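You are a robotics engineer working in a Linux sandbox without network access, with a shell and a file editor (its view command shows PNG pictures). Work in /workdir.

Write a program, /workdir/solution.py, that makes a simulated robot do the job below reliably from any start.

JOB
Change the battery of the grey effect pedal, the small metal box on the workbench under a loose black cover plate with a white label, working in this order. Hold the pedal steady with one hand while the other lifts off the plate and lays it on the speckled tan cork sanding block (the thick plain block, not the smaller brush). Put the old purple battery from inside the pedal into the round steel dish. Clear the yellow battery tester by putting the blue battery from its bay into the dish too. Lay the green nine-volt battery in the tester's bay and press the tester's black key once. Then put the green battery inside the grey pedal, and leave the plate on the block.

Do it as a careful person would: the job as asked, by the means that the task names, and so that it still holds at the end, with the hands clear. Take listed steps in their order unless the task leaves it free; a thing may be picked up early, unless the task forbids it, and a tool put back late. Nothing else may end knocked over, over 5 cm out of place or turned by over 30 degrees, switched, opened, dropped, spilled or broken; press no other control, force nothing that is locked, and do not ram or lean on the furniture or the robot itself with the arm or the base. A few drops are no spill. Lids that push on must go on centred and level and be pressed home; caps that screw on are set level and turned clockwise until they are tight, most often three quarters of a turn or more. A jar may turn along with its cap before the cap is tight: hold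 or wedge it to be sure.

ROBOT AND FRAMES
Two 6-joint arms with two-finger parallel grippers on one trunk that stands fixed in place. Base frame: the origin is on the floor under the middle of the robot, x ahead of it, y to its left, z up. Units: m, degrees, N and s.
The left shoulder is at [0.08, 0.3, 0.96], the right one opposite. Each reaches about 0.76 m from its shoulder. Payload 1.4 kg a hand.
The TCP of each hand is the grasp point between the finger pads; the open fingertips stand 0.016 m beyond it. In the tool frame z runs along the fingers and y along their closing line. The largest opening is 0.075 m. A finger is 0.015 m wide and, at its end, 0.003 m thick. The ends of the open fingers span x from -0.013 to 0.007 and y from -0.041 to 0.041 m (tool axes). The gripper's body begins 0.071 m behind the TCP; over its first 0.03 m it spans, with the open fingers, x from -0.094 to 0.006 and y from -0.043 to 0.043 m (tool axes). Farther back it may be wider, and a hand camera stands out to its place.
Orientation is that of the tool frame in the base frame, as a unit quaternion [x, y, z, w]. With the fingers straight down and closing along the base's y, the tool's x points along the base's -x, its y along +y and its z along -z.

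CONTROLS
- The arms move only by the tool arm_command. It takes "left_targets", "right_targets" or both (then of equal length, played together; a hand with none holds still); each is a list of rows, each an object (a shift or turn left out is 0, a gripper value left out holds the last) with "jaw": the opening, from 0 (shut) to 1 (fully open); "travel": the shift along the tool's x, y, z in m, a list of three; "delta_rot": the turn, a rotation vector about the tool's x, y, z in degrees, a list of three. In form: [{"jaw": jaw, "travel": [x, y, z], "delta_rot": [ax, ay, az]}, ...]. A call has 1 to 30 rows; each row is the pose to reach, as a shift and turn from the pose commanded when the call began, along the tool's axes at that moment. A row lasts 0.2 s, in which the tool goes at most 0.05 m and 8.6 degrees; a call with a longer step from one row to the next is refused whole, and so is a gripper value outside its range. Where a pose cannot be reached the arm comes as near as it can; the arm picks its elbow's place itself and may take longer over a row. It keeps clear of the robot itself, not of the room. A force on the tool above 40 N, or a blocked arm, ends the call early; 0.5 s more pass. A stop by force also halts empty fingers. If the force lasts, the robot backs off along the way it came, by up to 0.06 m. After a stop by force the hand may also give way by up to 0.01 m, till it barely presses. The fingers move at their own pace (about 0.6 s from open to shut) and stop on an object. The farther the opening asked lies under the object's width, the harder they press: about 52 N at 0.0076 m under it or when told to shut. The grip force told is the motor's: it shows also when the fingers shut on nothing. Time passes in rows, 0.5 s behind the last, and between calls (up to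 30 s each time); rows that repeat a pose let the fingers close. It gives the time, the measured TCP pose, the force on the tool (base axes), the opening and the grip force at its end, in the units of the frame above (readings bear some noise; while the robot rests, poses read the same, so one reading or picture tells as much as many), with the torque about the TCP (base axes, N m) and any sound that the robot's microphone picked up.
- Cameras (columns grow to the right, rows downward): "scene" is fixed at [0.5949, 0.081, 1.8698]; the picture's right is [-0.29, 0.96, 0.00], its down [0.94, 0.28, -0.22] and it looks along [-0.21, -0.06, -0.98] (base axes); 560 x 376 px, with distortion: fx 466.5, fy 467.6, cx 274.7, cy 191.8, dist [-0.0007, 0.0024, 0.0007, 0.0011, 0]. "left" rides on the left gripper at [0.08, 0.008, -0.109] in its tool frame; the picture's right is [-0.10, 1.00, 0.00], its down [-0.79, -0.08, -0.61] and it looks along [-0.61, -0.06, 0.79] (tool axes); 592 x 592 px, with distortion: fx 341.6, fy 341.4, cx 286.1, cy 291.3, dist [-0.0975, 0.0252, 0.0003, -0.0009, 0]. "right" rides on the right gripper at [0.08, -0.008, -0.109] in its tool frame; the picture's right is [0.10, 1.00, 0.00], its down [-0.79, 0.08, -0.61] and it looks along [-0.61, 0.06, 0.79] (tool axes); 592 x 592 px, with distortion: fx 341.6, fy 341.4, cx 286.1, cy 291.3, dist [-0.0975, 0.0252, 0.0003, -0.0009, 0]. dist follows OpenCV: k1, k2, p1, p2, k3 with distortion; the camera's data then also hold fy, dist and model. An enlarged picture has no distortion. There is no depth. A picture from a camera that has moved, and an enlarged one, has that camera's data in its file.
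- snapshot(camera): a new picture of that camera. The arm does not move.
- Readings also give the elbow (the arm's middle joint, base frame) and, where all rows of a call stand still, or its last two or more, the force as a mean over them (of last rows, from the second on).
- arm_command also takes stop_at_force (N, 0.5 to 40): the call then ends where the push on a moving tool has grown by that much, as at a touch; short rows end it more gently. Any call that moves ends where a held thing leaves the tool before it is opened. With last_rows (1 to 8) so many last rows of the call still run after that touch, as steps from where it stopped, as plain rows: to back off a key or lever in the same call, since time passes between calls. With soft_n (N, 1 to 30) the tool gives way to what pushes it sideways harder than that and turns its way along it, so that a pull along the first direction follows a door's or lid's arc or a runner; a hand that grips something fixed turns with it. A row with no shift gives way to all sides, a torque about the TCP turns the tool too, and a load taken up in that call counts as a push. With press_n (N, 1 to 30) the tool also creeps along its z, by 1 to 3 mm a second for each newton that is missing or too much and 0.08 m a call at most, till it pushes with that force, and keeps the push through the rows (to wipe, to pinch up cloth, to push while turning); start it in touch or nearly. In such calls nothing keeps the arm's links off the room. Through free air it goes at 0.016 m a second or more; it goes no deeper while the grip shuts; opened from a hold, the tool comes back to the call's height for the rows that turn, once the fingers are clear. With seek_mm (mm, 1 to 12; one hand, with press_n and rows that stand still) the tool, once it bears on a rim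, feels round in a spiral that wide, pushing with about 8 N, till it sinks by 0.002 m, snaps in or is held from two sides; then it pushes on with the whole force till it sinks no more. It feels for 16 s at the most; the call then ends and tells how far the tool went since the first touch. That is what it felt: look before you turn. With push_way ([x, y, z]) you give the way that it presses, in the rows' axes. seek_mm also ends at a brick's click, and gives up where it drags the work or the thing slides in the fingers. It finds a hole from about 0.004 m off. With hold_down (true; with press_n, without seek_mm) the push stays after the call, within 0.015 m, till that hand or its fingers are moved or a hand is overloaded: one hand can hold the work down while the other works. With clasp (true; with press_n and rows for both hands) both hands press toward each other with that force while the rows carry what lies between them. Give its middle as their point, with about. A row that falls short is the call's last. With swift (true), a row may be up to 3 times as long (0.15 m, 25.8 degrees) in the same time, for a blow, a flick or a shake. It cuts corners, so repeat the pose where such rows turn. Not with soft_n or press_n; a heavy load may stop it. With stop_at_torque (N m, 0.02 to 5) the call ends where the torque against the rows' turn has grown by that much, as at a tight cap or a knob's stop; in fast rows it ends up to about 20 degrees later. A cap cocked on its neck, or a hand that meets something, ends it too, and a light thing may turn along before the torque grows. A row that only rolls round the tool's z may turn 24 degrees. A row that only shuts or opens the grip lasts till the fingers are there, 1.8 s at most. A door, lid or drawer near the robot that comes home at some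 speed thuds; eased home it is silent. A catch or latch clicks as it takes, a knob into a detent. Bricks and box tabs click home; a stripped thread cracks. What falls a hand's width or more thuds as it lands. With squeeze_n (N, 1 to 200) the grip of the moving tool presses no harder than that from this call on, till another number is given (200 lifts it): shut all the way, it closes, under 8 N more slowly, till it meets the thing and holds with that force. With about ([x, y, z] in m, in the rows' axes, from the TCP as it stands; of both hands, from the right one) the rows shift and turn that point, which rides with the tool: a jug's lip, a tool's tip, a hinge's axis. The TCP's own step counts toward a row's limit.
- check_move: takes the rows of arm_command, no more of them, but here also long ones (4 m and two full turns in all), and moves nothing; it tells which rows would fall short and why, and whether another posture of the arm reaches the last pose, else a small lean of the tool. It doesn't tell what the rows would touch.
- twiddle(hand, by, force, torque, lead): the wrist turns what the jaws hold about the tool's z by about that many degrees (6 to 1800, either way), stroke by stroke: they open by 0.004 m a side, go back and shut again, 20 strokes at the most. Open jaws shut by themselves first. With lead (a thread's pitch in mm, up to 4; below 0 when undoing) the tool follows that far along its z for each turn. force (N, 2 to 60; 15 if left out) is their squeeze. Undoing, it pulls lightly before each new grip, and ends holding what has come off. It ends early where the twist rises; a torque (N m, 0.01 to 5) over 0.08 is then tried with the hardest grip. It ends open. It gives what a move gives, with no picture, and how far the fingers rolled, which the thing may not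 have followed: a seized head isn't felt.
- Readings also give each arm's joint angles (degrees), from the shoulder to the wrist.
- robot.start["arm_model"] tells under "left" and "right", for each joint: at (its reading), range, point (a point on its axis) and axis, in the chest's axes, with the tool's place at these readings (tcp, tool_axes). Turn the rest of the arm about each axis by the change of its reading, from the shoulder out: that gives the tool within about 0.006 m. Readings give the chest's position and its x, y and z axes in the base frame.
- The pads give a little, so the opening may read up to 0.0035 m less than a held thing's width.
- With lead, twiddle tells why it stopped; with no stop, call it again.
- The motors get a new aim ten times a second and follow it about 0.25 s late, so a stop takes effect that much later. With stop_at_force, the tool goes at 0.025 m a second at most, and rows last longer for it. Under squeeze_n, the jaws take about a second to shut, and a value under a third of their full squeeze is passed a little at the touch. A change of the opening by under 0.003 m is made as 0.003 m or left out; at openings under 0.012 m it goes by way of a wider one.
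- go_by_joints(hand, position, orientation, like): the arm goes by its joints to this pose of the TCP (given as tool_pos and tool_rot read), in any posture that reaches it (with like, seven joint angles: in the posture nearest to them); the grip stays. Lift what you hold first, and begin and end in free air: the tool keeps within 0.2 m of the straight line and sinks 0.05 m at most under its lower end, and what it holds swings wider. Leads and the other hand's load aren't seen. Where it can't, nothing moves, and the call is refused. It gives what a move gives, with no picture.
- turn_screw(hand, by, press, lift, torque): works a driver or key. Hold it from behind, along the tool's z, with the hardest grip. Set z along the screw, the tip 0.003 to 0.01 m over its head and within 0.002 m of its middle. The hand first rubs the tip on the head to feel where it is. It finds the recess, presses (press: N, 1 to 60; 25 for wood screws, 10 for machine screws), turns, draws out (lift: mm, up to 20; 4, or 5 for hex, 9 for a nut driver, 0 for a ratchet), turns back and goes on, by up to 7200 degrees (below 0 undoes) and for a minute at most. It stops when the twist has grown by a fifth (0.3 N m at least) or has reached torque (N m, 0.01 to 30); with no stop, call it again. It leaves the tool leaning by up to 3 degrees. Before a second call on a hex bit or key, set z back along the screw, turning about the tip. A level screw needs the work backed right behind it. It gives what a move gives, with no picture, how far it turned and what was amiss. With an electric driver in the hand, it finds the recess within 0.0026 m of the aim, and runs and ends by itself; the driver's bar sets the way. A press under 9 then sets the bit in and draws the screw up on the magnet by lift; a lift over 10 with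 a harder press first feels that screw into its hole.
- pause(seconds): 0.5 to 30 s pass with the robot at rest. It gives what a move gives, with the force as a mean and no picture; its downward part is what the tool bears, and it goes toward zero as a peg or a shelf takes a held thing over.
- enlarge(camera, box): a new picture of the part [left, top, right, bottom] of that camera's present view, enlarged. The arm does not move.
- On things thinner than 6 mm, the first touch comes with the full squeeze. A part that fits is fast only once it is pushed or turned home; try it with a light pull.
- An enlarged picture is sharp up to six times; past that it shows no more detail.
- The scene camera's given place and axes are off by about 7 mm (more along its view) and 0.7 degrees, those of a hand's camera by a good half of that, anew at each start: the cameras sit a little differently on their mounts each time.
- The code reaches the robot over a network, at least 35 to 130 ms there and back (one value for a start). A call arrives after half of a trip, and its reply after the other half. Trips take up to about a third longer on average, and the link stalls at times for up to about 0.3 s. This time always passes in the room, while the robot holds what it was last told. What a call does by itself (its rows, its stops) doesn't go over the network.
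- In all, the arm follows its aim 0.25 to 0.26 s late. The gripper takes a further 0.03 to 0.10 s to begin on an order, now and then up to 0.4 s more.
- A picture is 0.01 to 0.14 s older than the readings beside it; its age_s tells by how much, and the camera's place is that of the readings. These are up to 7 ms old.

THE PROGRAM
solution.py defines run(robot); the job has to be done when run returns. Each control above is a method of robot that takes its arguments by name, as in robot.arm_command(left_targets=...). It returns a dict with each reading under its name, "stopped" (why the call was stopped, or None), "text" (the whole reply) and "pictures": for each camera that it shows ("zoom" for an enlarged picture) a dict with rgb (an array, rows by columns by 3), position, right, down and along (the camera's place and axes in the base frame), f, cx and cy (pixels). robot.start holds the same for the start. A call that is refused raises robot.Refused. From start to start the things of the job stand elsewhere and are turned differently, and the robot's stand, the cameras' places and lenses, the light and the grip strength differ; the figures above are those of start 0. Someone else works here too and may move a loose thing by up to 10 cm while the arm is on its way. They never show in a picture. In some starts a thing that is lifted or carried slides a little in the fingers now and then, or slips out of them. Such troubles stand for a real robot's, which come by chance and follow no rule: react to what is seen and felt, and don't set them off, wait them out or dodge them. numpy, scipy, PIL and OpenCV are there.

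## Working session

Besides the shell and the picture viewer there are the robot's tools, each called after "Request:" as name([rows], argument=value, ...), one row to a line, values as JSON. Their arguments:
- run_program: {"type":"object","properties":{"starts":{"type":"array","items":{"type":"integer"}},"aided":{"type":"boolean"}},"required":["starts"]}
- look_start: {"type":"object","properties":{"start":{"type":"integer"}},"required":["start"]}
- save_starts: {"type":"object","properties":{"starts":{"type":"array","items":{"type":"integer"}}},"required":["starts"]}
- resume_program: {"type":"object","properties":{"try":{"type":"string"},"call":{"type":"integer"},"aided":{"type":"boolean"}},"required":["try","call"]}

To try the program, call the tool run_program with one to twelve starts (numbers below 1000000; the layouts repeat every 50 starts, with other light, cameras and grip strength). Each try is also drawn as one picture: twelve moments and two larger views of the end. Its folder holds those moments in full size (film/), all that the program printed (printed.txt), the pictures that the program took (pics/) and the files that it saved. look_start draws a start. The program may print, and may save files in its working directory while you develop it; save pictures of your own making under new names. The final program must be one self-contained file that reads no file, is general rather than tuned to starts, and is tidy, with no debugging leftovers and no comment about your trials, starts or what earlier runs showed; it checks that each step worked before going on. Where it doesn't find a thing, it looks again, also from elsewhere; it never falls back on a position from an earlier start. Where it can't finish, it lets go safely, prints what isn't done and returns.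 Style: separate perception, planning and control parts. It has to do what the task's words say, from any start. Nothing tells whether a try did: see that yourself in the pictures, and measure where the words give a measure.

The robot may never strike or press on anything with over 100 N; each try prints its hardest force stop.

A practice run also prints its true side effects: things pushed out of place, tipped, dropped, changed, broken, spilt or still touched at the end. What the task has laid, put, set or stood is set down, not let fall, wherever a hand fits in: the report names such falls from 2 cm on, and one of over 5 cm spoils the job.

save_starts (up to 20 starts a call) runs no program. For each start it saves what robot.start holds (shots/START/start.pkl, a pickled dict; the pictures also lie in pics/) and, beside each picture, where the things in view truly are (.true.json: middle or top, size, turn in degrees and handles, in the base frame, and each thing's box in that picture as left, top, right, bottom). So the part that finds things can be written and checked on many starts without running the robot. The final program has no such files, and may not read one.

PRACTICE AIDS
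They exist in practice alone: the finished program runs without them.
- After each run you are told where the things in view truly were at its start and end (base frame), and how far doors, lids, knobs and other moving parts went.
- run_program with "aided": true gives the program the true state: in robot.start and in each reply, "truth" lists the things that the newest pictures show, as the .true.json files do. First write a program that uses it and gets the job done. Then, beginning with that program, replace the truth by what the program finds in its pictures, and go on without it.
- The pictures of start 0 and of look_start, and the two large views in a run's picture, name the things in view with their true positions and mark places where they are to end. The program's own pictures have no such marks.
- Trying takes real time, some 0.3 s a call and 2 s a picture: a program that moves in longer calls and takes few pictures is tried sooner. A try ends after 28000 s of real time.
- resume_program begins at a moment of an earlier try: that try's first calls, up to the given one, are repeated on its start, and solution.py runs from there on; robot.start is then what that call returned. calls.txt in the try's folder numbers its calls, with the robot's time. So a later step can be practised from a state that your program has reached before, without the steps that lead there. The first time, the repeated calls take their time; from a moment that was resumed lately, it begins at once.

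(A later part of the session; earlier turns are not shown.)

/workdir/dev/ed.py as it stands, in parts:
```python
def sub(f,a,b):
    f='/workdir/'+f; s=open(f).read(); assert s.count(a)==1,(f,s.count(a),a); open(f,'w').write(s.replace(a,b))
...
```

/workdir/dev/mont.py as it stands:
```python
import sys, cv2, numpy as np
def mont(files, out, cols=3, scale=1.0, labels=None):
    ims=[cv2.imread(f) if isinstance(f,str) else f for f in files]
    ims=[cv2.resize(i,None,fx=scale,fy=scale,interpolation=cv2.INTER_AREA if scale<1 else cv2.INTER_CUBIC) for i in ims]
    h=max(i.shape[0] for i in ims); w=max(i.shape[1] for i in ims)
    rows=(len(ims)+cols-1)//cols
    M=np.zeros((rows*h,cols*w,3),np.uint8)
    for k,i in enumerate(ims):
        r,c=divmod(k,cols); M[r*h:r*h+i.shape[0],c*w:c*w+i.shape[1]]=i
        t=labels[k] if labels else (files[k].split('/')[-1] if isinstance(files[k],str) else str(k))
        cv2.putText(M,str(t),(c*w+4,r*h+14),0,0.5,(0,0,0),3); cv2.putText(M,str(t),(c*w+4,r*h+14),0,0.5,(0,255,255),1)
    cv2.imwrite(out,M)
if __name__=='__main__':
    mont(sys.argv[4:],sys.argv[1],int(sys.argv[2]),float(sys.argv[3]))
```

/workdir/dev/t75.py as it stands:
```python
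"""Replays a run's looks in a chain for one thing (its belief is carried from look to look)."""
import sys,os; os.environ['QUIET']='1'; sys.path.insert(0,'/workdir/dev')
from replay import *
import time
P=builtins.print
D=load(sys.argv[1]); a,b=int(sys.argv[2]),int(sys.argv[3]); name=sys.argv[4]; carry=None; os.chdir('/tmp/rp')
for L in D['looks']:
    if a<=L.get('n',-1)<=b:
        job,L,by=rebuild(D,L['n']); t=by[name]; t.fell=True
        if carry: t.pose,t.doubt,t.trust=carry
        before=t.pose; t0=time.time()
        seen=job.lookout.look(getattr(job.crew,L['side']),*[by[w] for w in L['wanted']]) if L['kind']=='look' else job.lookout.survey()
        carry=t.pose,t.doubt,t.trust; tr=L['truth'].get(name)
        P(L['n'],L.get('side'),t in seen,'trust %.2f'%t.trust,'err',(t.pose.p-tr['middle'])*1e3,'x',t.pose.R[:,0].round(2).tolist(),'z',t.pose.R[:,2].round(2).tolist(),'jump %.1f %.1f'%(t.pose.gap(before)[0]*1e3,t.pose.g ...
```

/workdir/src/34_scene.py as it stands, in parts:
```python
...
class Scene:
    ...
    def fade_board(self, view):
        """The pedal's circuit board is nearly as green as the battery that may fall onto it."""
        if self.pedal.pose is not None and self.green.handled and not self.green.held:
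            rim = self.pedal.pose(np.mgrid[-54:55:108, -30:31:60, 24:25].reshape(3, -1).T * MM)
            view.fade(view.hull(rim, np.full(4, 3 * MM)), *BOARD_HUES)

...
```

```bash
cd /workdir; sed -i "s/tr\['middle'\]/tr['centre']/" dev/t75.py; tail -1 runs/034_start107/trace.txt | tr ';' '\n' | grep gre; OMP_NUM_THREADS=1 timeout 560 python3 dev/t75.py 034_start107 237 290 "green battery"
```

```text
 gre [458. -36. 914.] yaw 15.0 tilt 90
237 right True trust 0.90 err [-2.1 13.7 -5.1] x [-0.96, -0.26, 0.06] z [0.24, -0.96, -0.16] jump 64.2 160.1 6s
239 right True trust 0.90 err [-1.7 12.9 -7.1] x [-0.97, -0.25, 0.01] z [0.25, -0.96, -0.15] jump 2.2 3.1 1s
243 left True trust 0.96 err [-6.4  5.9 -1.9] x [-0.97, -0.25, -0.02] z [0.25, -0.96, -0.12] jump 9.9 2.0 3s
245 left True trust 0.96 err [-6.4  5.8 -1.9] x [-0.97, -0.25, -0.01] z [0.25, -0.96, -0.1] jump 0.1 1.2 1s
251 left True trust 0.96 err [-6.2  5.9 -1.8] x [-0.97, -0.25, -0.02] z [0.25, -0.96, -0.1] jump 0.2 0.3 0s
254 None True trust 0.96 err [-6.2  5.9 -1.8] x [-0.97, -0.25, -0.02] z [0.25, -0.96, -0.1] jump 0.0 0.0 1s
256 right True trust 0.96 err [-6.8  9.1 -1.8] x [-0.96, -0.27, -0.01] z [0.27, -0.96, -0.07] jump 3.2 1.9 2s
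259 right False trust 0.96 err [-6.8  9.1 -1.8] x [-0.96, -0.27, -0.01] z [0.27, -0.96, -0.07] jump 0.0 0.0 6s
261 right False trust 0.96 err [-6.8  9.1 -1.8] x [-0.96, -0.27, -0.01] z [0.27, -0.96, -0.07] jump 0.0 0.0 6s
263 None True trust 0.96 err [-6.8  9.1 -1.8] x [-0.96, -0.27, -0.01] z [0.27, -0.96, -0.07] jump 0.0 0.0 2s
265 right True trust 0.96 err [-7.  10.5 -1.7] x [-0.96, -0.27, -0.01] z [0.27, -0.96, -0.09] jump 1.4 1.2 2s
269 left True trust 0.85 err [-6.1  6.8 -0.9] x [-0.99, -0.16, 0.03] z [0.16, -0.98, 0.1] jump 3.9 13.0 5s
271 None True trust 0.85 err [-6.1  6.8 -0.9] x [-0.99, -0.16, 0.03] z [0.16, -0.98, 0.1] jump 0.0 0.0 1s
273 right True trust 0.86 err [-1.  12.2 -5. ] x [-0.97, -0.25, 0.0] z [0.25, -0.97, -0.0] jump 8.5 8.3 3s
277 left True trust 0.83 err [-6.2  8.5 -6.7] x [-0.97, -0.24, 0.01] z [0.19, -0.76, 0.62] jump 6.6 38.5 4s
279 None True trust 0.83 err [-6.2  8.5 -6.7] x [-0.97, -0.24, 0.01] z [0.19, -0.76, 0.62] jump 0.0 0.0 2s
281 right True trust 0.92 err [-1.  11.9 -5. ] x [-0.97, -0.25, 0.0] z [0.25, -0.97, -0.0] jump 6.5 38.5 5s
284 right True trust 0.67 err [198.6 192.8 -21.9] x [-0.25, -0.94, 0.22] z [0.27, 0.15, 0.95] jump 269.9 100.9 4s
```

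```bash
cd /workdir; R=/tmp/rp; python3 dev/mont.py view/a.png 3 0.7 $R/v243_left.jpg $R/v259_right.jpg $R/v269_left.jpg $R/v277_left.jpg $R/v281_right.jpg $R/v284_right.jpg
```

```text
(no output)
```

View /workdir/view/a.png

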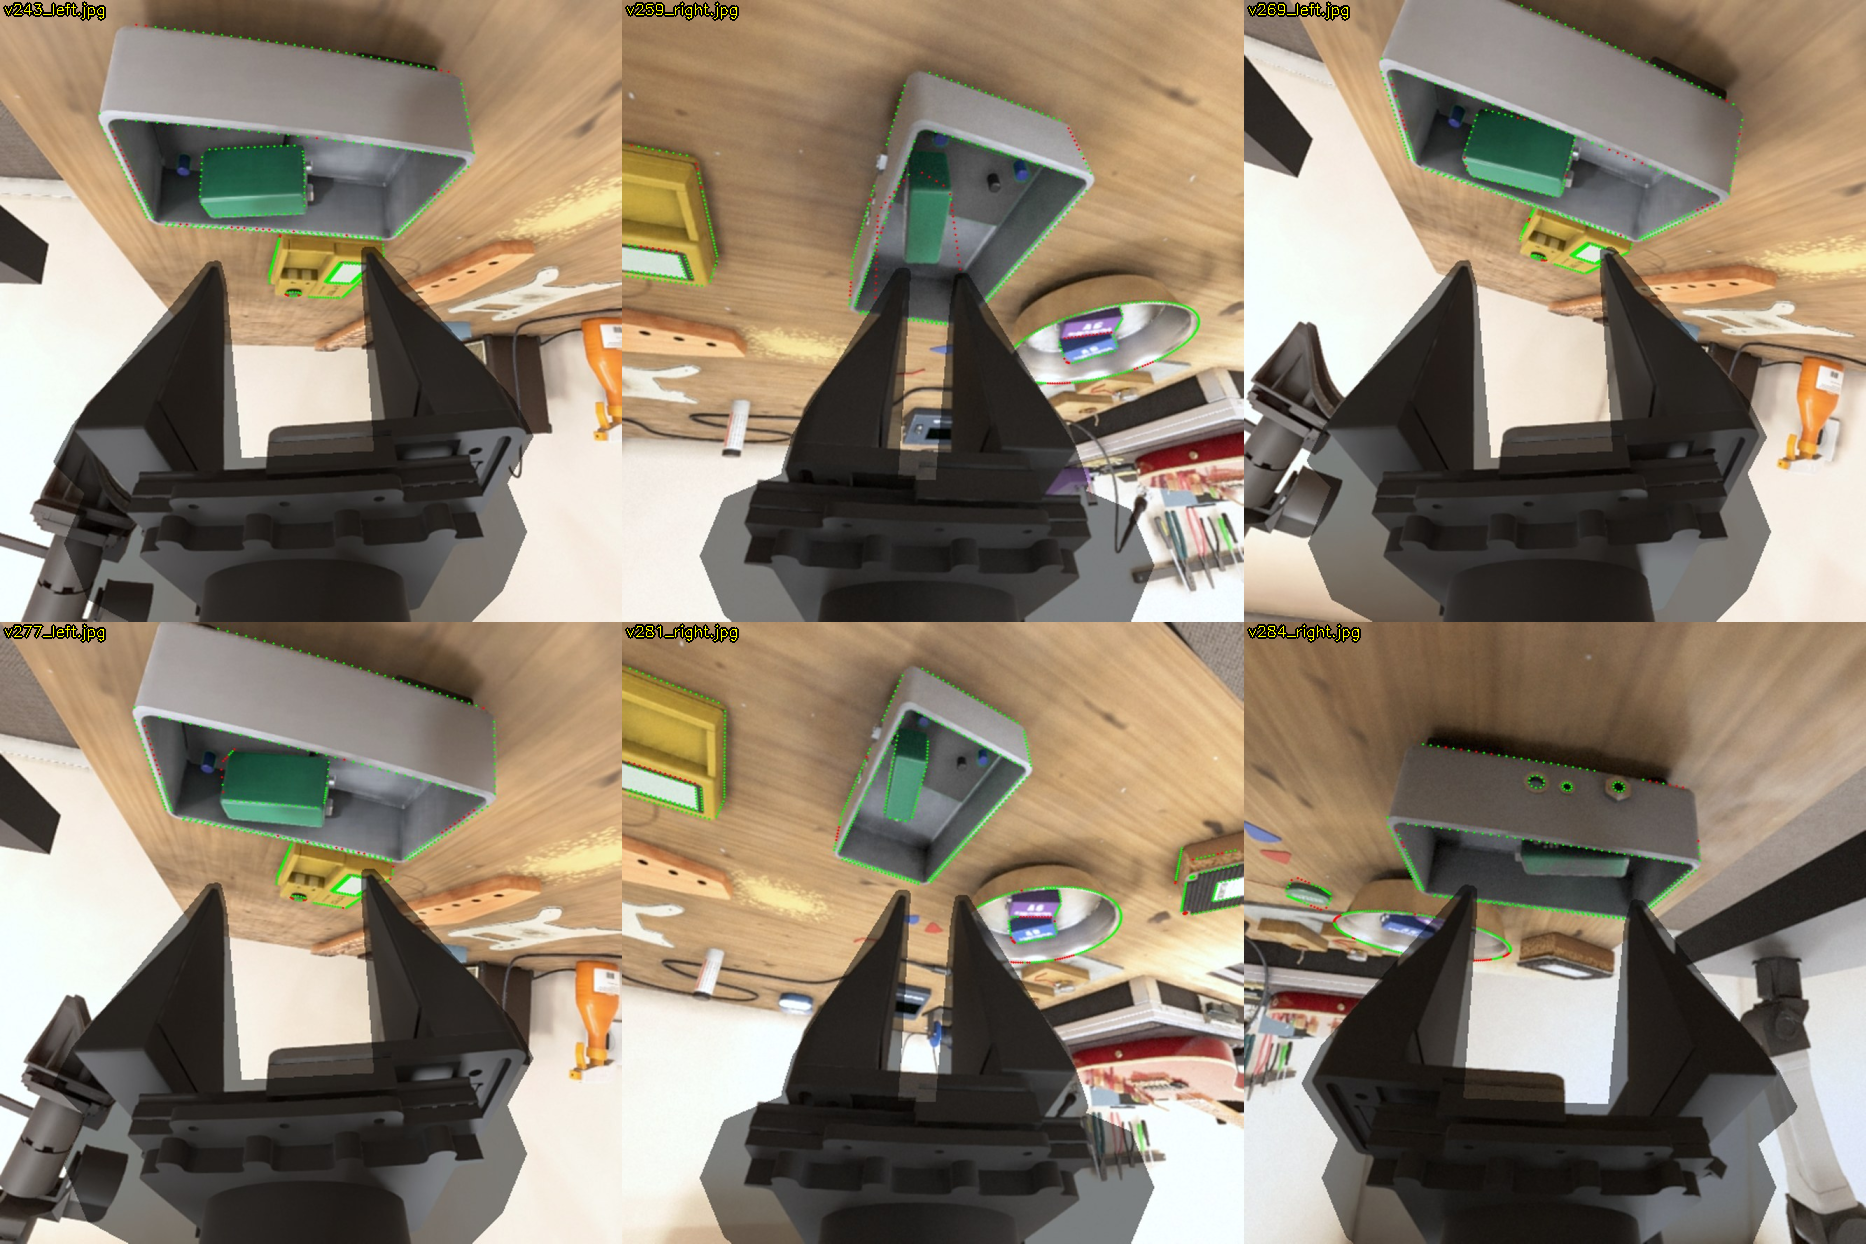

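```bash
cd /workdir; python3 - <<'EOF'
import sys; sys.path.insert(0,'/workdir/dev')
from ed import *
sub('src/34_scene.py','''if self.pedal.pose is not None and self.green.handled and not self.green.held:''','''if self.pedal.pose is not None and not self.green.held:''')
EOF
dev/build.sh dev/dbg.py; sed -n 232,240p runs/034_start107/calls.txt | cut -c1-150
```

```text
232 439.9 s arm_command
233 441.7 s arm_command
234 442.5 s arm_command
235 443.7 s arm_command
236 447.3 s arm_command
237 447.3 s snapshot
238 454.9 s arm_command
239 454.9 s snapshot
240 464.2 s arm_command
```

Request:
run_program(starts=[107,116,117,118,119,120,121,122,123,124,125,126], aided=true)

```text
start 107: the program ran to its end; ended at 415 s after 225 calls; force stops 0; side effects: none; picture: runs/035_start107/film.png
truly, at the start (base frame, m): grey effect pedal middle [0.47, -0.02, 0.904], turned 0.0 degrees; pedal base plate middle [0.445, -0.014, 0.929], turned 0.0 degrees; sanding block middle [0.398, 0.261, 0.895], turned 146.0 degrees; old nine-volt battery middle [0.498, -0.021, 0.904], turned -90.0 degrees; steel parts dish middle [0.55, 0.15, 0.901], turned -90.0 degrees; blue nine-volt battery middle [0.502, -0.175, 0.902], turned -90.0 degrees; green nine-volt battery middle [0.425, -0.187, 0.888], turned -85.0 degrees; tester bay top [0.502, -0.173, 0.894], turned -90.0 degrees; battery test key middle [0.502, -0.235, 0.909], slid to -0.0 (shut 0.0, open 0.002); battery tester middle [0.52, -0.2, 0.893], turned -90.0 degrees; grey pedal jack middle [0.446, -0.059, 0.902], turned to 0.0 degrees (shut 0.0, open 8.0); pot holding block middle [0.675, 0.305, 0.895], turned -90.0 degrees; red hookup wire middle [0.675, 0.288, 0.908], turned -90.0 degrees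; desoldering wick middle [0.691, 0.164, 0.884], turned -20.0 degrees; volume pot middle [0.675, 0.32, 0.903], turned -90.0 degrees; red plectrum middle [0.664, 0.095, 0.881], turned -60.0 degrees
truly, at the end (base frame, m): grey effect pedal middle [0.47, -0.02, 0.904], turned 0.0 degrees; pedal base plate middle [0.399, 0.261, 0.911], turned -34.0 degrees; sanding block middle [0.398, 0.261, 0.895], turned 146.0 degrees; old nine-volt battery middle [0.537, 0.169, 0.902], turned 30.0 degrees; steel parts dish middle [0.55, 0.15, 0.901], turned -90.0 degrees; blue nine-volt battery middle [0.553, 0.125, 0.902], turned -150.0 degrees; green nine-volt battery middle [0.501, -0.021, 0.904], turned -90.0 degrees; tester bay top [0.501, -0.173, 0.894], turned -90.0 degrees; battery test key middle [0.501, -0.235, 0.909], slid to -0.0 (shut 0.0, open 0.002); battery tester middle [0.518, -0.199, 0.893], turned -90.0 degrees; grey pedal jack middle [0.446, -0.059, 0.902], turned to 0.0 degrees (shut 0.0, open 8.0); volume pot middle [0.675, 0.32, 0.903], turned -90.0 degrees; pot holding block middle [0.675, 0.305, 0.895], turned -90.0 degrees; red hookup wire middle [0.675, 0.288, 0.908], turned -90.0 degrees
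truly, parts that move: battery test key slides from 0 (shut) to 2 (open) mm: -0 at the start, -0 to 2 on the way, -0 at the end; grey pedal jack turns from 0 (shut) to 8 (open) degrees: 0 at the start, 0 to 0 on the way, 0 at the end; top bench drawer slides from 0 (shut) to 360 (open) mm: 0 at the start, 0 to 0 on the way, 0 at the end
Trying again: the purple battery slipped out of the left hand.
Trying again: the blue battery is not where it was.
The battery is changed.
real time 732

start 116: the program ran to its end; ended at 360 s after 190 calls; force stops 0; side effects: none; picture: runs/035_start116/film.png
truly, at the start (base frame, m): grey effect pedal middle [0.47, -0.02, 0.904], turned 0.0 degrees; pedal base plate middle [0.445, -0.014, 0.929], turned 0.0 degrees; sanding block middle [0.394, 0.18, 0.895], turned -169.0 degrees; old nine-volt battery middle [0.498, -0.021, 0.904], turned -90.0 degrees; steel parts dish middle [0.55, 0.15, 0.901], turned -90.0 degrees; blue nine-volt battery middle [0.502, -0.175, 0.902], turned -90.0 degrees; green nine-volt battery middle [0.443, -0.164, 0.888], turned -87.0 degrees; tester bay top [0.502, -0.173, 0.894], turned -90.0 degrees; battery test key middle [0.502, -0.235, 0.909], slid to -0.0 (shut 0.0, open 0.002); battery tester middle [0.52, -0.2, 0.893], turned -90.0 degrees; desoldering wick middle [0.691, 0.164, 0.884], turned -20.0 degrees; top bench drawer middle [0.535, -0.62, 0.76], slid to 0.0 (shut 0.0, open 0.36); red plectrum middle [0.664, 0.095, 0.881], turned -60.0 degrees; spare guitar neck middle [0.678, -0.459, 0.89], turned -90.0 degrees; blue plectrum middle [0.66, 0.059, 0.881], turned 10.0 degrees
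truly, at the end (base frame, m): grey effect pedal middle [0.469, -0.02, 0.904], turned -1.0 degrees; pedal base plate middle [0.395, 0.179, 0.911], turned 10.0 degrees; old nine-volt battery middle [0.535, 0.132, 0.902], turned -29.0 degrees; steel parts dish middle [0.55, 0.15, 0.901], turned -90.0 degrees; blue nine-volt battery middle [0.573, 0.168, 0.902], turned -30.0 degrees; green nine-volt battery middle [0.499, -0.019, 0.904], turned -90.0 degrees; tester bay top [0.503, -0.176, 0.894], turned -90.0 degrees; battery test key middle [0.502, -0.237, 0.909], slid to -0.0 (shut 0.0, open 0.002); battery tester middle [0.52, -0.202, 0.893], turned -90.0 degrees; grey pedal jack middle [0.445, -0.058, 0.902], turned to 0.0 degrees (shut 0.0, open 8.0); volume pot middle [0.675, 0.32, 0.903], turned -90.0 degrees; pot holding block middle [0.675, 0.305, 0.895], turned -90.0 degrees; red hookup wire middle [0.675, 0.288, 0.908], turned -90.0 degrees
truly, parts that move: battery test key slides from 0 (shut) to 2 (open) mm: -0 at the start, -0 to 2 on the way, -0 at the end; top bench drawer slides from 0 (shut) to 360 (open) mm: 0 at the start, 0 to 0 on the way, 0 at the end; grey pedal jack turns from 0 (shut) to 8 (open) degrees: 0 at the start, 0 to 0 on the way, 0 at the end
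The battery is changed.
real time 694

start 117: the program ran to its end; ended at 406 s after 203 calls; force stops 0; side effects: none; picture: runs/035_start117/film.png
truly, at the start (base frame, m): grey effect pedal middle [0.47, 0.03, 0.904], turned 0.0 degrees; pedal base plate middle [0.445, 0.036, 0.929], turned 0.0 degrees; sanding block middle [0.389, 0.186, 0.895], turned -160.0 degrees; old nine-volt battery middle [0.498, 0.029, 0.904], turned -90.0 degrees; steel parts dish middle [0.55, 0.2, 0.901], turned -90.0 degrees; blue nine-volt battery middle [0.502, -0.125, 0.902], turned -90.0 degrees; green nine-volt battery middle [0.474, -0.036, 0.888], turned -174.0 degrees; tester bay top [0.502, -0.123, 0.894], turned -90.0 degrees; battery test key middle [0.502, -0.185, 0.909], slid to -0.0 (shut 0.0, open 0.002); battery tester middle [0.52, -0.15, 0.893], turned -90.0 degrees; top bench drawer middle [0.535, -0.57, 0.76], slid to 0.0 (shut 0.0, open 0.36); pot holding block middle [0.675, 0.355, 0.895], turned -90.0 degrees; red hookup wire middle [0.675, 0.338, 0.908], turned -90.0 degrees; volume pot middle [0.675, 0.37, 0.903], turned -90.0 degrees; desoldering wick middle [0.691, 0.214, 0.884], turned -20.0 degrees; red plectrum middle [0.664, 0.145, 0.881], turned -60.0 degrees
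truly, at the end (base frame, m): grey effect pedal middle [0.47, 0.03, 0.904], turned 0.0 degrees; pedal base plate middle [0.391, 0.186, 0.911], turned 20.0 degrees; sanding block middle [0.389, 0.186, 0.895], turned -160.0 degrees; old nine-volt battery middle [0.572, 0.182, 0.902], turned 30.0 degrees; steel parts dish middle [0.55, 0.2, 0.901], turned -90.0 degrees; blue nine-volt battery middle [0.533, 0.219, 0.902], turned 30.0 degrees; green nine-volt battery middle [0.501, 0.03, 0.904], turned -90.0 degrees; tester bay top [0.504, -0.124, 0.894], turned -90.0 degrees; battery test key middle [0.503, -0.185, 0.909], slid to -0.0 (shut 0.0, open 0.002); battery tester middle [0.521, -0.15, 0.893], turned -90.0 degrees; grey pedal jack middle [0.446, -0.009, 0.902], turned to 0.0 degrees (shut 0.0, open 8.0); volume pot middle [0.675, 0.37, 0.903], turned -90.0 degrees; red hookup wire middle [0.675, 0.338, 0.908], turned -90.0 degrees; pot holding block middle [0.675, 0.355, 0.895], turned -90.0 degrees
truly, parts that move: battery test key slides from 0 (shut) to 2 (open) mm: -0 at the start, -0 to 2 on the way, -0 at the end; top bench drawer slides from 0 (shut) to 360 (open) mm: 0 at the start, 0 to 0 on the way, 0 at the end; grey pedal jack turns from 0 (shut) to 8 (open) degrees: 0 at the start, 0 to 0 on the way, 0 at the end
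Trying again: the green battery is not where it was.
The battery is changed.
real time 720

start 118: the program ran to its end; ended at 373 s after 212 calls; force stops 0; side effects: none; picture: runs/035_start118/film.png
truly, at the start (base frame, m): grey effect pedal middle [0.47, -0.02, 0.904], turned 0.0 degrees; pedal base plate middle [0.445, -0.014, 0.929], turned 0.0 degrees; sanding block middle [0.384, 0.15, 0.895], turned -26.0 degrees; old nine-volt battery middle [0.498, -0.021, 0.904], turned -90.0 degrees; steel parts dish middle [0.55, 0.15, 0.901], turned -90.0 degrees; blue nine-volt battery middle [0.502, -0.175, 0.902], turned -90.0 degrees; green nine-volt battery middle [0.376, -0.177, 0.888], turned -40.0 degrees; tester bay top [0.502, -0.173, 0.894], turned -90.0 degrees; battery test key middle [0.502, -0.235, 0.909], slid to -0.0 (shut 0.0, open 0.002); battery tester middle [0.52, -0.2, 0.893], turned -90.0 degrees; grey pedal jack middle [0.446, -0.059, 0.902], turned to 0.0 degrees (shut 0.0, open 8.0); pot holding block middle [0.675, 0.305, 0.895], turned -90.0 degrees; desoldering wick middle [0.691, 0.164, 0.884], turned -20.0 degrees; scorched soldering board middle [0.715, 0.315, 0.883], turned -90.0 degrees; top bench drawer middle [0.535, -0.62, 0.76], slid to 0.0 (shut 0.0, open 0.36); red plectrum middle [0.664, 0.095, 0.881], turned -60.0 degrees
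truly, at the end (base frame, m): grey effect pedal middle [0.47, -0.02, 0.904], turned 0.0 degrees; pedal base plate middle [0.387, 0.149, 0.911], turned -26.0 degrees; old nine-volt battery middle [0.556, 0.122, 0.902], turned -1.0 degrees; steel parts dish middle [0.55, 0.15, 0.901], turned -90.0 degrees; blue nine-volt battery middle [0.552, 0.175, 0.902], turned -1.0 degrees; green nine-volt battery middle [0.503, -0.019, 0.904], turned -90.0 degrees; tester bay top [0.5, -0.176, 0.894], turned -89.0 degrees; battery test key middle [0.5, -0.237, 0.909], slid to -0.0 (shut 0.0, open 0.002); battery tester middle [0.518, -0.202, 0.893], turned -89.0 degrees; grey pedal jack middle [0.446, -0.059, 0.902], turned to 0.0 degrees (shut 0.0, open 8.0); volume pot middle [0.675, 0.32, 0.903], turned -90.0 degrees; pot holding block middle [0.675, 0.305, 0.895], turned -90.0 degrees; red hookup wire middle [0.675, 0.288, 0.908], turned -90.0 degrees
truly, parts that move: battery test key slides from 0 (shut) to 2 (open) mm: -0 at the start, -0 to 2 on the way, -0 at the end; grey pedal jack turns from 0 (shut) to 8 (open) degrees: 0 at the start, 0 to 0 on the way, 0 at the end; top bench drawer slides from 0 (shut) to 360 (open) mm: 0 at the start, 0 to 0 on the way, 0 at the end
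The battery is changed.
real time 681

start 119: the program ran to its end; ended at 376 s after 202 calls; force stops 0; side effects: none; picture: runs/035_start119/film.png
truly, at the start (base frame, m): grey effect pedal middle [0.42, -0.02, 0.904], turned 0.0 degrees; pedal base plate middle [0.395, -0.014, 0.929], turned 0.0 degrees; sanding block middle [0.391, 0.091, 0.895], turned -44.0 degrees; old nine-volt battery middle [0.448, -0.021, 0.904], turned -90.0 degrees; steel parts dish middle [0.489, 0.268, 0.901], turned -85.0 degrees; blue nine-volt battery middle [0.452, -0.175, 0.902], turned -90.0 degrees; green nine-volt battery middle [0.385, -0.114, 0.888], turned 148.0 degrees; tester bay top [0.452, -0.173, 0.894], turned -90.0 degrees; battery test key middle [0.452, -0.235, 0.909], slid to -0.0 (shut 0.0, open 0.002); volume pot middle [0.625, 0.32, 0.903], turned -90.0 degrees; red hookup wire middle [0.625, 0.288, 0.908], turned -90.0 degrees; pot holding block middle [0.625, 0.305, 0.895], turned -90.0 degrees; desoldering wick middle [0.641, 0.164, 0.884], turned -20.0 degrees; battery tester middle [0.47, -0.2, 0.893], turned -90.0 degrees; scorched soldering board middle [0.665, 0.315, 0.883], turned -90.0 degrees; red plectrum middle [0.614, 0.095, 0.881], turned -60.0 degrees
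truly, at the end (base frame, m): grey effect pedal middle [0.42, -0.02, 0.904], turned 0.0 degrees; pedal base plate middle [0.391, 0.091, 0.911], turned -44.0 degrees; sanding block middle [0.391, 0.091, 0.895], turned -44.0 degrees; old nine-volt battery middle [0.513, 0.288, 0.902], turned -30.0 degrees; steel parts dish middle [0.489, 0.268, 0.901], turned -85.0 degrees; blue nine-volt battery middle [0.474, 0.249, 0.902], turned -60.0 degrees; green nine-volt battery middle [0.452, -0.019, 0.904], turned -89.0 degrees; tester bay top [0.453, -0.173, 0.894], turned -90.0 degrees; battery test key middle [0.453, -0.234, 0.909], slid to -0.0 (shut 0.0, open 0.002); battery tester middle [0.471, -0.199, 0.893], turned -90.0 degrees; grey pedal jack middle [0.396, -0.059, 0.902], turned to 0.0 degrees (shut 0.0, open 8.0); volume pot middle [0.625, 0.32, 0.903], turned -90.0 degrees; pot holding block middle [0.625, 0.305, 0.895], turned -90.0 degrees; red hookup wire middle [0.625, 0.288, 0.908], turned -90.0 degrees; spare guitar neck middle [0.628, -0.459, 0.89], turned -90.0 degrees; desoldering wick middle [0.641, 0.164, 0.884], turned -20.0 degrees
truly, parts that move: battery test key slides from 0 (shut) to 2 (open) mm: -0 at the start, -0 to 2 on the way, -0 at the end; top bench drawer slides from 0 (shut) to 360 (open) mm: 0 at the start, 0 to 0 on the way, 0 at the end; grey pedal jack turns from 0 (shut) to 8 (open) degrees: 0 at the start, 0 to 0 on the way, 0 at the end
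The battery is changed.
real time 702

start 120: the program ran to its end; ended at 336 s after 178 calls; force stops 0; side effects: none; picture: runs/035_start120/film.png
truly, at the start (base frame, m): grey effect pedal middle [0.42, -0.02, 0.904], turned 0.0 degrees; pedal base plate middle [0.395, -0.014, 0.929], turned 0.0 degrees; sanding block middle [0.342, 0.228, 0.895], turned 37.0 degrees; old nine-volt battery middle [0.448, -0.021, 0.904], turned -90.0 degrees; steel parts dish middle [0.5, 0.15, 0.901], turned -90.0 degrees; blue nine-volt battery middle [0.452, -0.175, 0.902], turned -90.0 degrees; green nine-volt battery middle [0.314, -0.131, 0.888], turned 164.0 degrees; tester bay top [0.452, -0.173, 0.894], turned -90.0 degrees; battery test key middle [0.452, -0.235, 0.909], slid to -0.0 (shut 0.0, open 0.002); volume pot middle [0.625, 0.32, 0.903], turned -90.0 degrees; red hookup wire middle [0.625, 0.288, 0.908], turned -90.0 degrees; pot holding block middle [0.625, 0.305, 0.895], turned -90.0 degrees; battery tester middle [0.47, -0.2, 0.893], turned -90.0 degrees; desoldering wick middle [0.641, 0.164, 0.884], turned -20.0 degrees; scorched soldering board middle [0.665, 0.315, 0.883], turned -90.0 degrees; grey pedal jack middle [0.396, -0.059, 0.902], turned to 0.0 degrees (shut 0.0, open 8.0)
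truly, at the end (base frame, m): grey effect pedal middle [0.42, -0.019, 0.904], turned 0.0 degrees; pedal base plate middle [0.344, 0.228, 0.911], turned 37.0 degrees; sanding block middle [0.342, 0.228, 0.895], turned 37.0 degrees; old nine-volt battery middle [0.519, 0.133, 0.902], turned 30.0 degrees; steel parts dish middle [0.5, 0.15, 0.901], turned -90.0 degrees; blue nine-volt battery middle [0.478, 0.156, 0.902], turned -120.0 degrees; green nine-volt battery middle [0.451, -0.02, 0.904], turned -91.0 degrees; tester bay top [0.452, -0.172, 0.894], turned -90.0 degrees; battery test key middle [0.452, -0.234, 0.909], slid to -0.0 (shut 0.0, open 0.002); battery tester middle [0.47, -0.199, 0.893], turned -90.0 degrees; grey pedal jack middle [0.396, -0.058, 0.902], turned to 0.0 degrees (shut 0.0, open 8.0); volume pot middle [0.625, 0.32, 0.903], turned -90.0 degrees; pot holding block middle [0.625, 0.305, 0.895], turned -90.0 degrees; red hookup wire middle [0.625, 0.288, 0.908], turned -90.0 degrees; spare guitar neck middle [0.628, -0.459, 0.89], turned -90.0 degrees; scorched soldering board middle [0.665, 0.315, 0.883], turned -90.0 degrees
truly, parts that move: battery test key slides from 0 (shut) to 2 (open) mm: -0 at the start, -0 to 2 on the way, -0 at the end; grey pedal jack turns from 0 (shut) to 8 (open) degrees: 0 at the start, 0 to 0 on the way, 0 at the end; top bench drawer slides from 0 (shut) to 360 (open) mm: 0 at the start, 0 to 0 on the way, 0 at the end
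The battery is changed.
real time 621

start 121: the program ran to its end; ended at 327 s after 163 calls; force stops 0; side effects: none; picture: runs/035_start121/film.png
truly, at the start (base frame, m): grey effect pedal middle [0.42, -0.02, 0.904], turned 0.0 degrees; pedal base plate middle [0.395, -0.014, 0.929], turned 0.0 degrees; sanding block middle [0.345, 0.19, 0.895], turned -64.0 degrees; old nine-volt battery middle [0.448, -0.021, 0.904], turned -90.0 degrees; steel parts dish middle [0.5, 0.15, 0.901], turned -90.0 degrees; blue nine-volt battery middle [0.452, -0.175, 0.902], turned -90.0 degrees; green nine-volt battery middle [0.385, -0.168, 0.888], turned -52.0 degrees; tester bay top [0.452, -0.173, 0.894], turned -90.0 degrees; battery test key middle [0.452, -0.235, 0.909], slid to -0.0 (shut 0.0, open 0.002); red hookup wire middle [0.625, 0.288, 0.908], turned -90.0 degrees; pot holding block middle [0.625, 0.305, 0.895], turned -90.0 degrees; battery tester middle [0.47, -0.2, 0.893], turned -90.0 degrees; desoldering wick middle [0.641, 0.164, 0.884], turned -20.0 degrees; scorched soldering board middle [0.665, 0.315, 0.883], turned -90.0 degrees; grey pedal jack middle [0.396, -0.059, 0.902], turned to 0.0 degrees (shut 0.0, open 8.0); top bench drawer middle [0.485, -0.62, 0.76], slid to 0.0 (shut 0.0, open 0.36)
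truly, at the end (base frame, m): grey effect pedal middle [0.421, -0.02, 0.904], turned 0.0 degrees; pedal base plate middle [0.349, 0.191, 0.911], turned -63.0 degrees; old nine-volt battery middle [0.519, 0.131, 0.902], turned 30.0 degrees; steel parts dish middle [0.5, 0.15, 0.901], turned -90.0 degrees; blue nine-volt battery middle [0.479, 0.156, 0.902], turned -119.0 degrees; green nine-volt battery middle [0.454, -0.017, 0.904], turned -89.0 degrees; tester bay top [0.451, -0.172, 0.894], turned -90.0 degrees; battery test key middle [0.451, -0.234, 0.909], slid to -0.0 (shut 0.0, open 0.002); battery tester middle [0.469, -0.199, 0.893], turned -90.0 degrees; grey pedal jack middle [0.397, -0.059, 0.902], turned to 0.0 degrees (shut 0.0, open 8.0); volume pot middle [0.625, 0.32, 0.903], turned -90.0 degrees; pot holding block middle [0.625, 0.305, 0.895], turned -90.0 degrees; red hookup wire middle [0.625, 0.288, 0.908], turned -90.0 degrees; spare guitar neck middle [0.628, -0.459, 0.89], turned -90.0 degrees; desoldering wick middle [0.641, 0.164, 0.884], turned -20.0 degrees; scorched soldering board middle [0.665, 0.315, 0.883], turned -90.0 degrees
truly, parts that move: battery test key slides from 0 (shut) to 2 (open) mm: -0 at the start, -0 to 2 on the way, -0 at the end; grey pedal jack turns from 0 (shut) to 8 (open) degrees: 0 at the start, 0 to 0 on the way, 0 at the end; top bench drawer slides from 0 (shut) to 360 (open) mm: 0 at the start, 0 to 0 on the way, 0 at the end
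The battery is changed.
real time 609

start 122: the program ran to its end; ended at 344 s after 184 calls; force stops 0; side effects: none; picture: runs/035_start122/film.png
truly, at the start (base frame, m): grey effect pedal middle [0.47, -0.07, 0.904], turned 0.0 degrees; pedal base plate middle [0.445, -0.064, 0.929], turned 0.0 degrees; sanding block middle [0.41, 0.17, 0.895], turned -61.0 degrees; old nine-volt battery middle [0.498, -0.071, 0.904], turned -90.0 degrees; steel parts dish middle [0.55, 0.1, 0.901], turned -90.0 degrees; blue nine-volt battery middle [0.502, -0.225, 0.902], turned -90.0 degrees; green nine-volt battery middle [0.384, -0.19, 0.888], turned 116.0 degrees; tester bay top [0.502, -0.223, 0.894], turned -90.0 degrees; battery test key middle [0.502, -0.285, 0.909], slid to -0.0 (shut 0.0, open 0.002); battery tester middle [0.52, -0.25, 0.893], turned -90.0 degrees; grey pedal jack middle [0.446, -0.109, 0.902], turned to 0.0 degrees (shut 0.0, open 8.0); volume pot middle [0.675, 0.27, 0.903], turned -90.0 degrees; pot holding block middle [0.675, 0.255, 0.895], turned -90.0 degrees; red hookup wire middle [0.675, 0.238, 0.908], turned -90.0 degrees; desoldering wick middle [0.691, 0.114, 0.884], turned -20.0 degrees; scorched soldering board middle [0.715, 0.265, 0.883], turned -90.0 degrees
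truly, at the end (base frame, m): grey effect pedal middle [0.471, -0.069, 0.904], turned 0.0 degrees; pedal base plate middle [0.412, 0.168, 0.911], turned -61.0 degrees; sanding block middle [0.41, 0.17, 0.895], turned -61.0 degrees; old nine-volt battery middle [0.536, 0.085, 0.902], turned -150.0 degrees; steel parts dish middle [0.55, 0.1, 0.901], turned -90.0 degrees; blue nine-volt battery middle [0.57, 0.12, 0.902], turned -60.0 degrees; green nine-volt battery middle [0.5, -0.069, 0.904], turned -93.0 degrees; tester bay top [0.504, -0.223, 0.894], turned -90.0 degrees; battery test key middle [0.503, -0.284, 0.909], slid to -0.0 (shut 0.0, open 0.002); battery tester middle [0.521, -0.249, 0.893], turned -90.0 degrees; grey pedal jack middle [0.446, -0.108, 0.902], turned to 0.0 degrees (shut 0.0, open 8.0); volume pot middle [0.675, 0.27, 0.903], turned -90.0 degrees; pot holding block middle [0.675, 0.255, 0.895], turned -90.0 degrees; red hookup wire middle [0.675, 0.238, 0.908], turned -90.0 degrees
truly, parts that move: battery test key slides from 0 (shut) to 2 (open) mm: -0 at the start, -0 to 2 on the way, -0 at the end; grey pedal jack turns from 0 (shut) to 8 (open) degrees: 0 at the start, 0 to 0 on the way, 0 at the end
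Trying again: the green battery is not where it was.
The battery is changed.
real time 638

start 123: the program ran to its end; ended at 388 s after 184 calls; force stops 0; side effects: none; picture: runs/035_start123/film.png
truly, at the start (base frame, m): grey effect pedal middle [0.42, 0.03, 0.904], turned 0.0 degrees; pedal base plate middle [0.395, 0.036, 0.929], turned 0.0 degrees; sanding block middle [0.364, 0.282, 0.895], turned -86.0 degrees; old nine-volt battery middle [0.448, 0.029, 0.904], turned -90.0 degrees; steel parts dish middle [0.5, 0.2, 0.901], turned -90.0 degrees; blue nine-volt battery middle [0.452, -0.125, 0.902], turned -90.0 degrees; green nine-volt battery middle [0.347, -0.075, 0.888], turned 47.0 degrees; tester bay top [0.452, -0.123, 0.894], turned -90.0 degrees; battery test key middle [0.452, -0.185, 0.909], slid to -0.0 (shut 0.0, open 0.002); red hookup wire middle [0.625, 0.338, 0.908], turned -90.0 degrees; volume pot middle [0.625, 0.37, 0.903], turned -90.0 degrees; pot holding block middle [0.625, 0.355, 0.895], turned -90.0 degrees; desoldering wick middle [0.641, 0.214, 0.884], turned -20.0 degrees; red plectrum middle [0.614, 0.145, 0.881], turned -60.0 degrees; top bench drawer middle [0.485, -0.57, 0.76], slid to 0.0 (shut 0.0, open 0.36); blue plectrum middle [0.61, 0.109, 0.881], turned 10.0 degrees
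truly, at the end (base frame, m): grey effect pedal middle [0.42, 0.029, 0.904], turned 0.0 degrees; pedal base plate middle [0.366, 0.281, 0.911], turned -86.0 degrees; old nine-volt battery middle [0.521, 0.182, 0.902], turned 29.0 degrees; steel parts dish middle [0.5, 0.2, 0.901], turned -90.0 degrees; blue nine-volt battery middle [0.487, 0.218, 0.902], turned 30.0 degrees; green nine-volt battery middle [0.451, 0.028, 0.904], turned -90.0 degrees; tester bay top [0.452, -0.124, 0.894], turned -90.0 degrees; battery test key middle [0.451, -0.186, 0.909], slid to -0.0 (shut 0.0, open 0.002); battery tester middle [0.469, -0.151, 0.893], turned -90.0 degrees; grey pedal jack middle [0.396, -0.009, 0.902], turned to 0.0 degrees (shut 0.0, open 8.0); volume pot middle [0.625, 0.37, 0.903], turned -90.0 degrees; red hookup wire middle [0.625, 0.338, 0.908], turned -90.0 degrees; pot holding block middle [0.625, 0.355, 0.895], turned -90.0 degrees; spare guitar neck middle [0.628, -0.409, 0.89], turned -90.0 degrees; desoldering wick middle [0.641, 0.214, 0.884], turned -20.0 degrees; scorched soldering board middle [0.665, 0.365, 0.883], turned -90.0 degrees
truly, parts that move: battery test key slides from 0 (shut) to 2 (open) mm: -0 at the start, -0 to 2 on the way, -0 at the end; top bench drawer slides from 0 (shut) to 360 (open) mm: 0 at the start, 0 to 0 on the way, 0 at the end; grey pedal jack turns from 0 (shut) to 8 (open) degrees: 0 at the start, 0 to 0 on the way, 0 at the end
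Trying again: the green battery is not where it was.
The battery is changed.
real time 692

start 124: the program ran to its end; ended at 429 s after 236 calls; force stops 0; side effects: none; picture: runs/035_start124/film.png
truly, at the start (base frame, m): grey effect pedal middle [0.47, -0.02, 0.904], turned 0.0 degrees; pedal base plate middle [0.445, -0.014, 0.929], turned 0.0 degrees; sanding block middle [0.391, 0.204, 0.895], turned 82.0 degrees; old nine-volt battery middle [0.498, -0.021, 0.904], turned -90.0 degrees; steel parts dish middle [0.537, 0.145, 0.901], turned -93.0 degrees; blue nine-volt battery middle [0.502, -0.175, 0.902], turned -90.0 degrees; green nine-volt battery middle [0.368, -0.099, 0.888], turned -58.0 degrees; tester bay top [0.502, -0.173, 0.894], turned -90.0 degrees; battery test key middle [0.502, -0.235, 0.909], slid to -0.0 (shut 0.0, open 0.002); battery tester middle [0.52, -0.2, 0.893], turned -90.0 degrees; desoldering wick middle [0.691, 0.164, 0.884], turned -20.0 degrees; top bench drawer middle [0.535, -0.62, 0.76], slid to 0.0 (shut 0.0, open 0.36); red plectrum middle [0.664, 0.095, 0.881], turned -60.0 degrees; spare guitar neck middle [0.678, -0.459, 0.89], turned -90.0 degrees; blue plectrum middle [0.66, 0.059, 0.881], turned 10.0 degrees
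truly, at the end (base frame, m): grey effect pedal middle [0.469, -0.02, 0.904], turned -1.0 degrees; pedal base plate middle [0.393, 0.204, 0.911], turned -98.0 degrees; old nine-volt battery middle [0.529, 0.139, 0.902], turned -120.0 degrees; steel parts dish middle [0.537, 0.145, 0.901], turned -93.0 degrees; blue nine-volt battery middle [0.556, 0.125, 0.902], turned -121.0 degrees; green nine-volt battery middle [0.499, -0.021, 0.904], turned -91.0 degrees; tester bay top [0.505, -0.173, 0.894], turned -91.0 degrees; battery test key middle [0.503, -0.234, 0.909], slid to -0.0 (shut 0.0, open 0.002); battery tester middle [0.522, -0.199, 0.893], turned -91.0 degrees; grey pedal jack middle [0.445, -0.058, 0.902], turned to 0.0 degrees (shut 0.0, open 8.0); volume pot middle [0.675, 0.32, 0.903], turned -90.0 degrees; pot holding block middle [0.675, 0.305, 0.895], turned -90.0 degrees; red hookup wire middle [0.675, 0.288, 0.908], turned -90.0 degrees
truly, parts that move: battery test key slides from 0 (shut) to 2 (open) mm: -0 at the start, -0 to 2 on the way, -0 at the end; top bench drawer slides from 0 (shut) to 360 (open) mm: 0 at the start, 0 to 0 on the way, 0 at the end; grey pedal jack turns from 0 (shut) to 8 (open) degrees: 0 at the start, 0 to 0 on the way, 0 at the end
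The battery is changed.
real time 782

start 125: the program ran to its end; ended at 412 s after 212 calls; force stops 0; side effects: none; picture: runs/035_start125/film.png
truly, at the start (base frame, m): grey effect pedal middle [0.52, 0.03, 0.904], turned 0.0 degrees; pedal base plate middle [0.495, 0.036, 0.929], turned 0.0 degrees; sanding block middle [0.433, 0.219, 0.895], turned 8.0 degrees; old nine-volt battery middle [0.548, 0.029, 0.904], turned -90.0 degrees; steel parts dish middle [0.6, 0.2, 0.901], turned -90.0 degrees; blue nine-volt battery middle [0.552, -0.125, 0.902], turned -90.0 degrees; green nine-volt battery middle [0.489, -0.121, 0.888], turned -85.0 degrees; tester bay top [0.552, -0.123, 0.894], turned -90.0 degrees; battery test key middle [0.552, -0.185, 0.909], slid to -0.0 (shut 0.0, open 0.002); battery tester middle [0.57, -0.15, 0.893], turned -90.0 degrees; top bench drawer middle [0.585, -0.57, 0.76], slid to 0.0 (shut 0.0, open 0.36); pot holding block middle [0.725, 0.355, 0.895], turned -90.0 degrees; red hookup wire middle [0.725, 0.338, 0.908], turned -90.0 degrees; desoldering wick middle [0.741, 0.214, 0.884], turned -20.0 degrees; volume pot middle [0.725, 0.37, 0.903], turned -90.0 degrees; red plectrum middle [0.714, 0.145, 0.881], turned -60.0 degrees
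truly, at the end (base frame, m): grey effect pedal middle [0.521, 0.028, 0.904], turned 0.0 degrees; pedal base plate middle [0.432, 0.219, 0.911], turned 10.0 degrees; sanding block middle [0.433, 0.219, 0.895], turned 8.0 degrees; old nine-volt battery middle [0.604, 0.174, 0.902], turned 1.0 degrees; steel parts dish middle [0.6, 0.2, 0.901], turned -90.0 degrees; blue nine-volt battery middle [0.583, 0.218, 0.902], turned 1.0 degrees; green nine-volt battery middle [0.548, 0.026, 0.904], turned -90.0 degrees; tester bay top [0.555, -0.122, 0.894], turned -91.0 degrees; battery test key middle [0.554, -0.183, 0.909], slid to -0.0 (shut 0.0, open 0.002); battery tester middle [0.572, -0.149, 0.893], turned -91.0 degrees; grey pedal jack middle [0.497, -0.011, 0.902], turned to 0.0 degrees (shut 0.0, open 8.0)
truly, parts that move: battery test key slides from 0 (shut) to 2 (open) mm: -0 at the start, -0 to 2 on the way, -0 at the end; top bench drawer slides from 0 (shut) to 360 (open) mm: 0 at the start, 0 to 0 on the way, 0 at the end; grey pedal jack turns from 0 (shut) to 8 (open) degrees: 0 at the start, 0 to 0 on the way, 0 at the end
The battery is changed.
real time 753

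start 126: the program ran to its end; ended at 392 s after 198 calls; force stops 0; side effects: none; picture: runs/035_start126/film.png
truly, at the start (base frame, m): grey effect pedal middle [0.47, -0.02, 0.904], turned 0.0 degrees; pedal base plate middle [0.445, -0.014, 0.929], turned 0.0 degrees; sanding block middle [0.38, 0.13, 0.895], turned 72.0 degrees; old nine-volt battery middle [0.498, -0.021, 0.904], turned -90.0 degrees; steel parts dish middle [0.537, 0.13, 0.901], turned 159.0 degrees; blue nine-volt battery middle [0.502, -0.175, 0.902], turned -90.0 degrees; green nine-volt battery middle [0.399, -0.087, 0.888], turned 9.0 degrees; tester bay top [0.502, -0.173, 0.894], turned -90.0 degrees; battery test key middle [0.502, -0.235, 0.909], slid to -0.0 (shut 0.0, open 0.002); battery tester middle [0.52, -0.2, 0.893], turned -90.0 degrees; grey pedal jack middle [0.446, -0.059, 0.902], turned to 0.0 degrees (shut 0.0, open 8.0); pot holding block middle [0.675, 0.305, 0.895], turned -90.0 degrees; volume pot middle [0.675, 0.32, 0.903], turned -90.0 degrees; red hookup wire middle [0.675, 0.288, 0.908], turned -90.0 degrees; desoldering wick middle [0.691, 0.164, 0.884], turned -20.0 degrees; top bench drawer middle [0.535, -0.62, 0.76], slid to 0.0 (shut 0.0, open 0.36)
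truly, at the end (base frame, m): grey effect pedal middle [0.471, -0.02, 0.904], turned 0.0 degrees; pedal base plate middle [0.381, 0.129, 0.911], turned -107.0 degrees; sanding block middle [0.38, 0.13, 0.895], turned 73.0 degrees; old nine-volt battery middle [0.541, 0.104, 0.902], turned 0.0 degrees; steel parts dish middle [0.537, 0.13, 0.901], turned 159.0 degrees; blue nine-volt battery middle [0.527, 0.155, 0.902], turned -149.0 degrees; green nine-volt battery middle [0.502, -0.019, 0.904], turned -90.0 degrees; tester bay top [0.5, -0.173, 0.894], turned -90.0 degrees; battery test key middle [0.5, -0.235, 0.909], slid to -0.0 (shut 0.0, open 0.002); battery tester middle [0.518, -0.199, 0.893], turned -90.0 degrees; grey pedal jack middle [0.446, -0.059, 0.902], turned to 0.0 degrees (shut 0.0, open 8.0); volume pot middle [0.675, 0.32, 0.903], turned -90.0 degrees; pot holding block middle [0.675, 0.305, 0.895], turned -90.0 degrees; red hookup wire middle [0.675, 0.288, 0.908], turned -90.0 degrees
truly, parts that move: battery test key slides from 0 (shut) to 2 (open) mm: -0 at the start, -0 to 2 on the way, -0 at the end; grey pedal jack turns from 0 (shut) to 8 (open) degrees: 0 at the start, 0 to 0 on the way, 0 at the end; top bench drawer slides from 0 (shut) to 360 (open) mm: 0 at the start, 0 to 0 on the way, 0 at the end
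Trying again: the purple battery slipped out of the right hand.
The battery is changed.
real time 713
```

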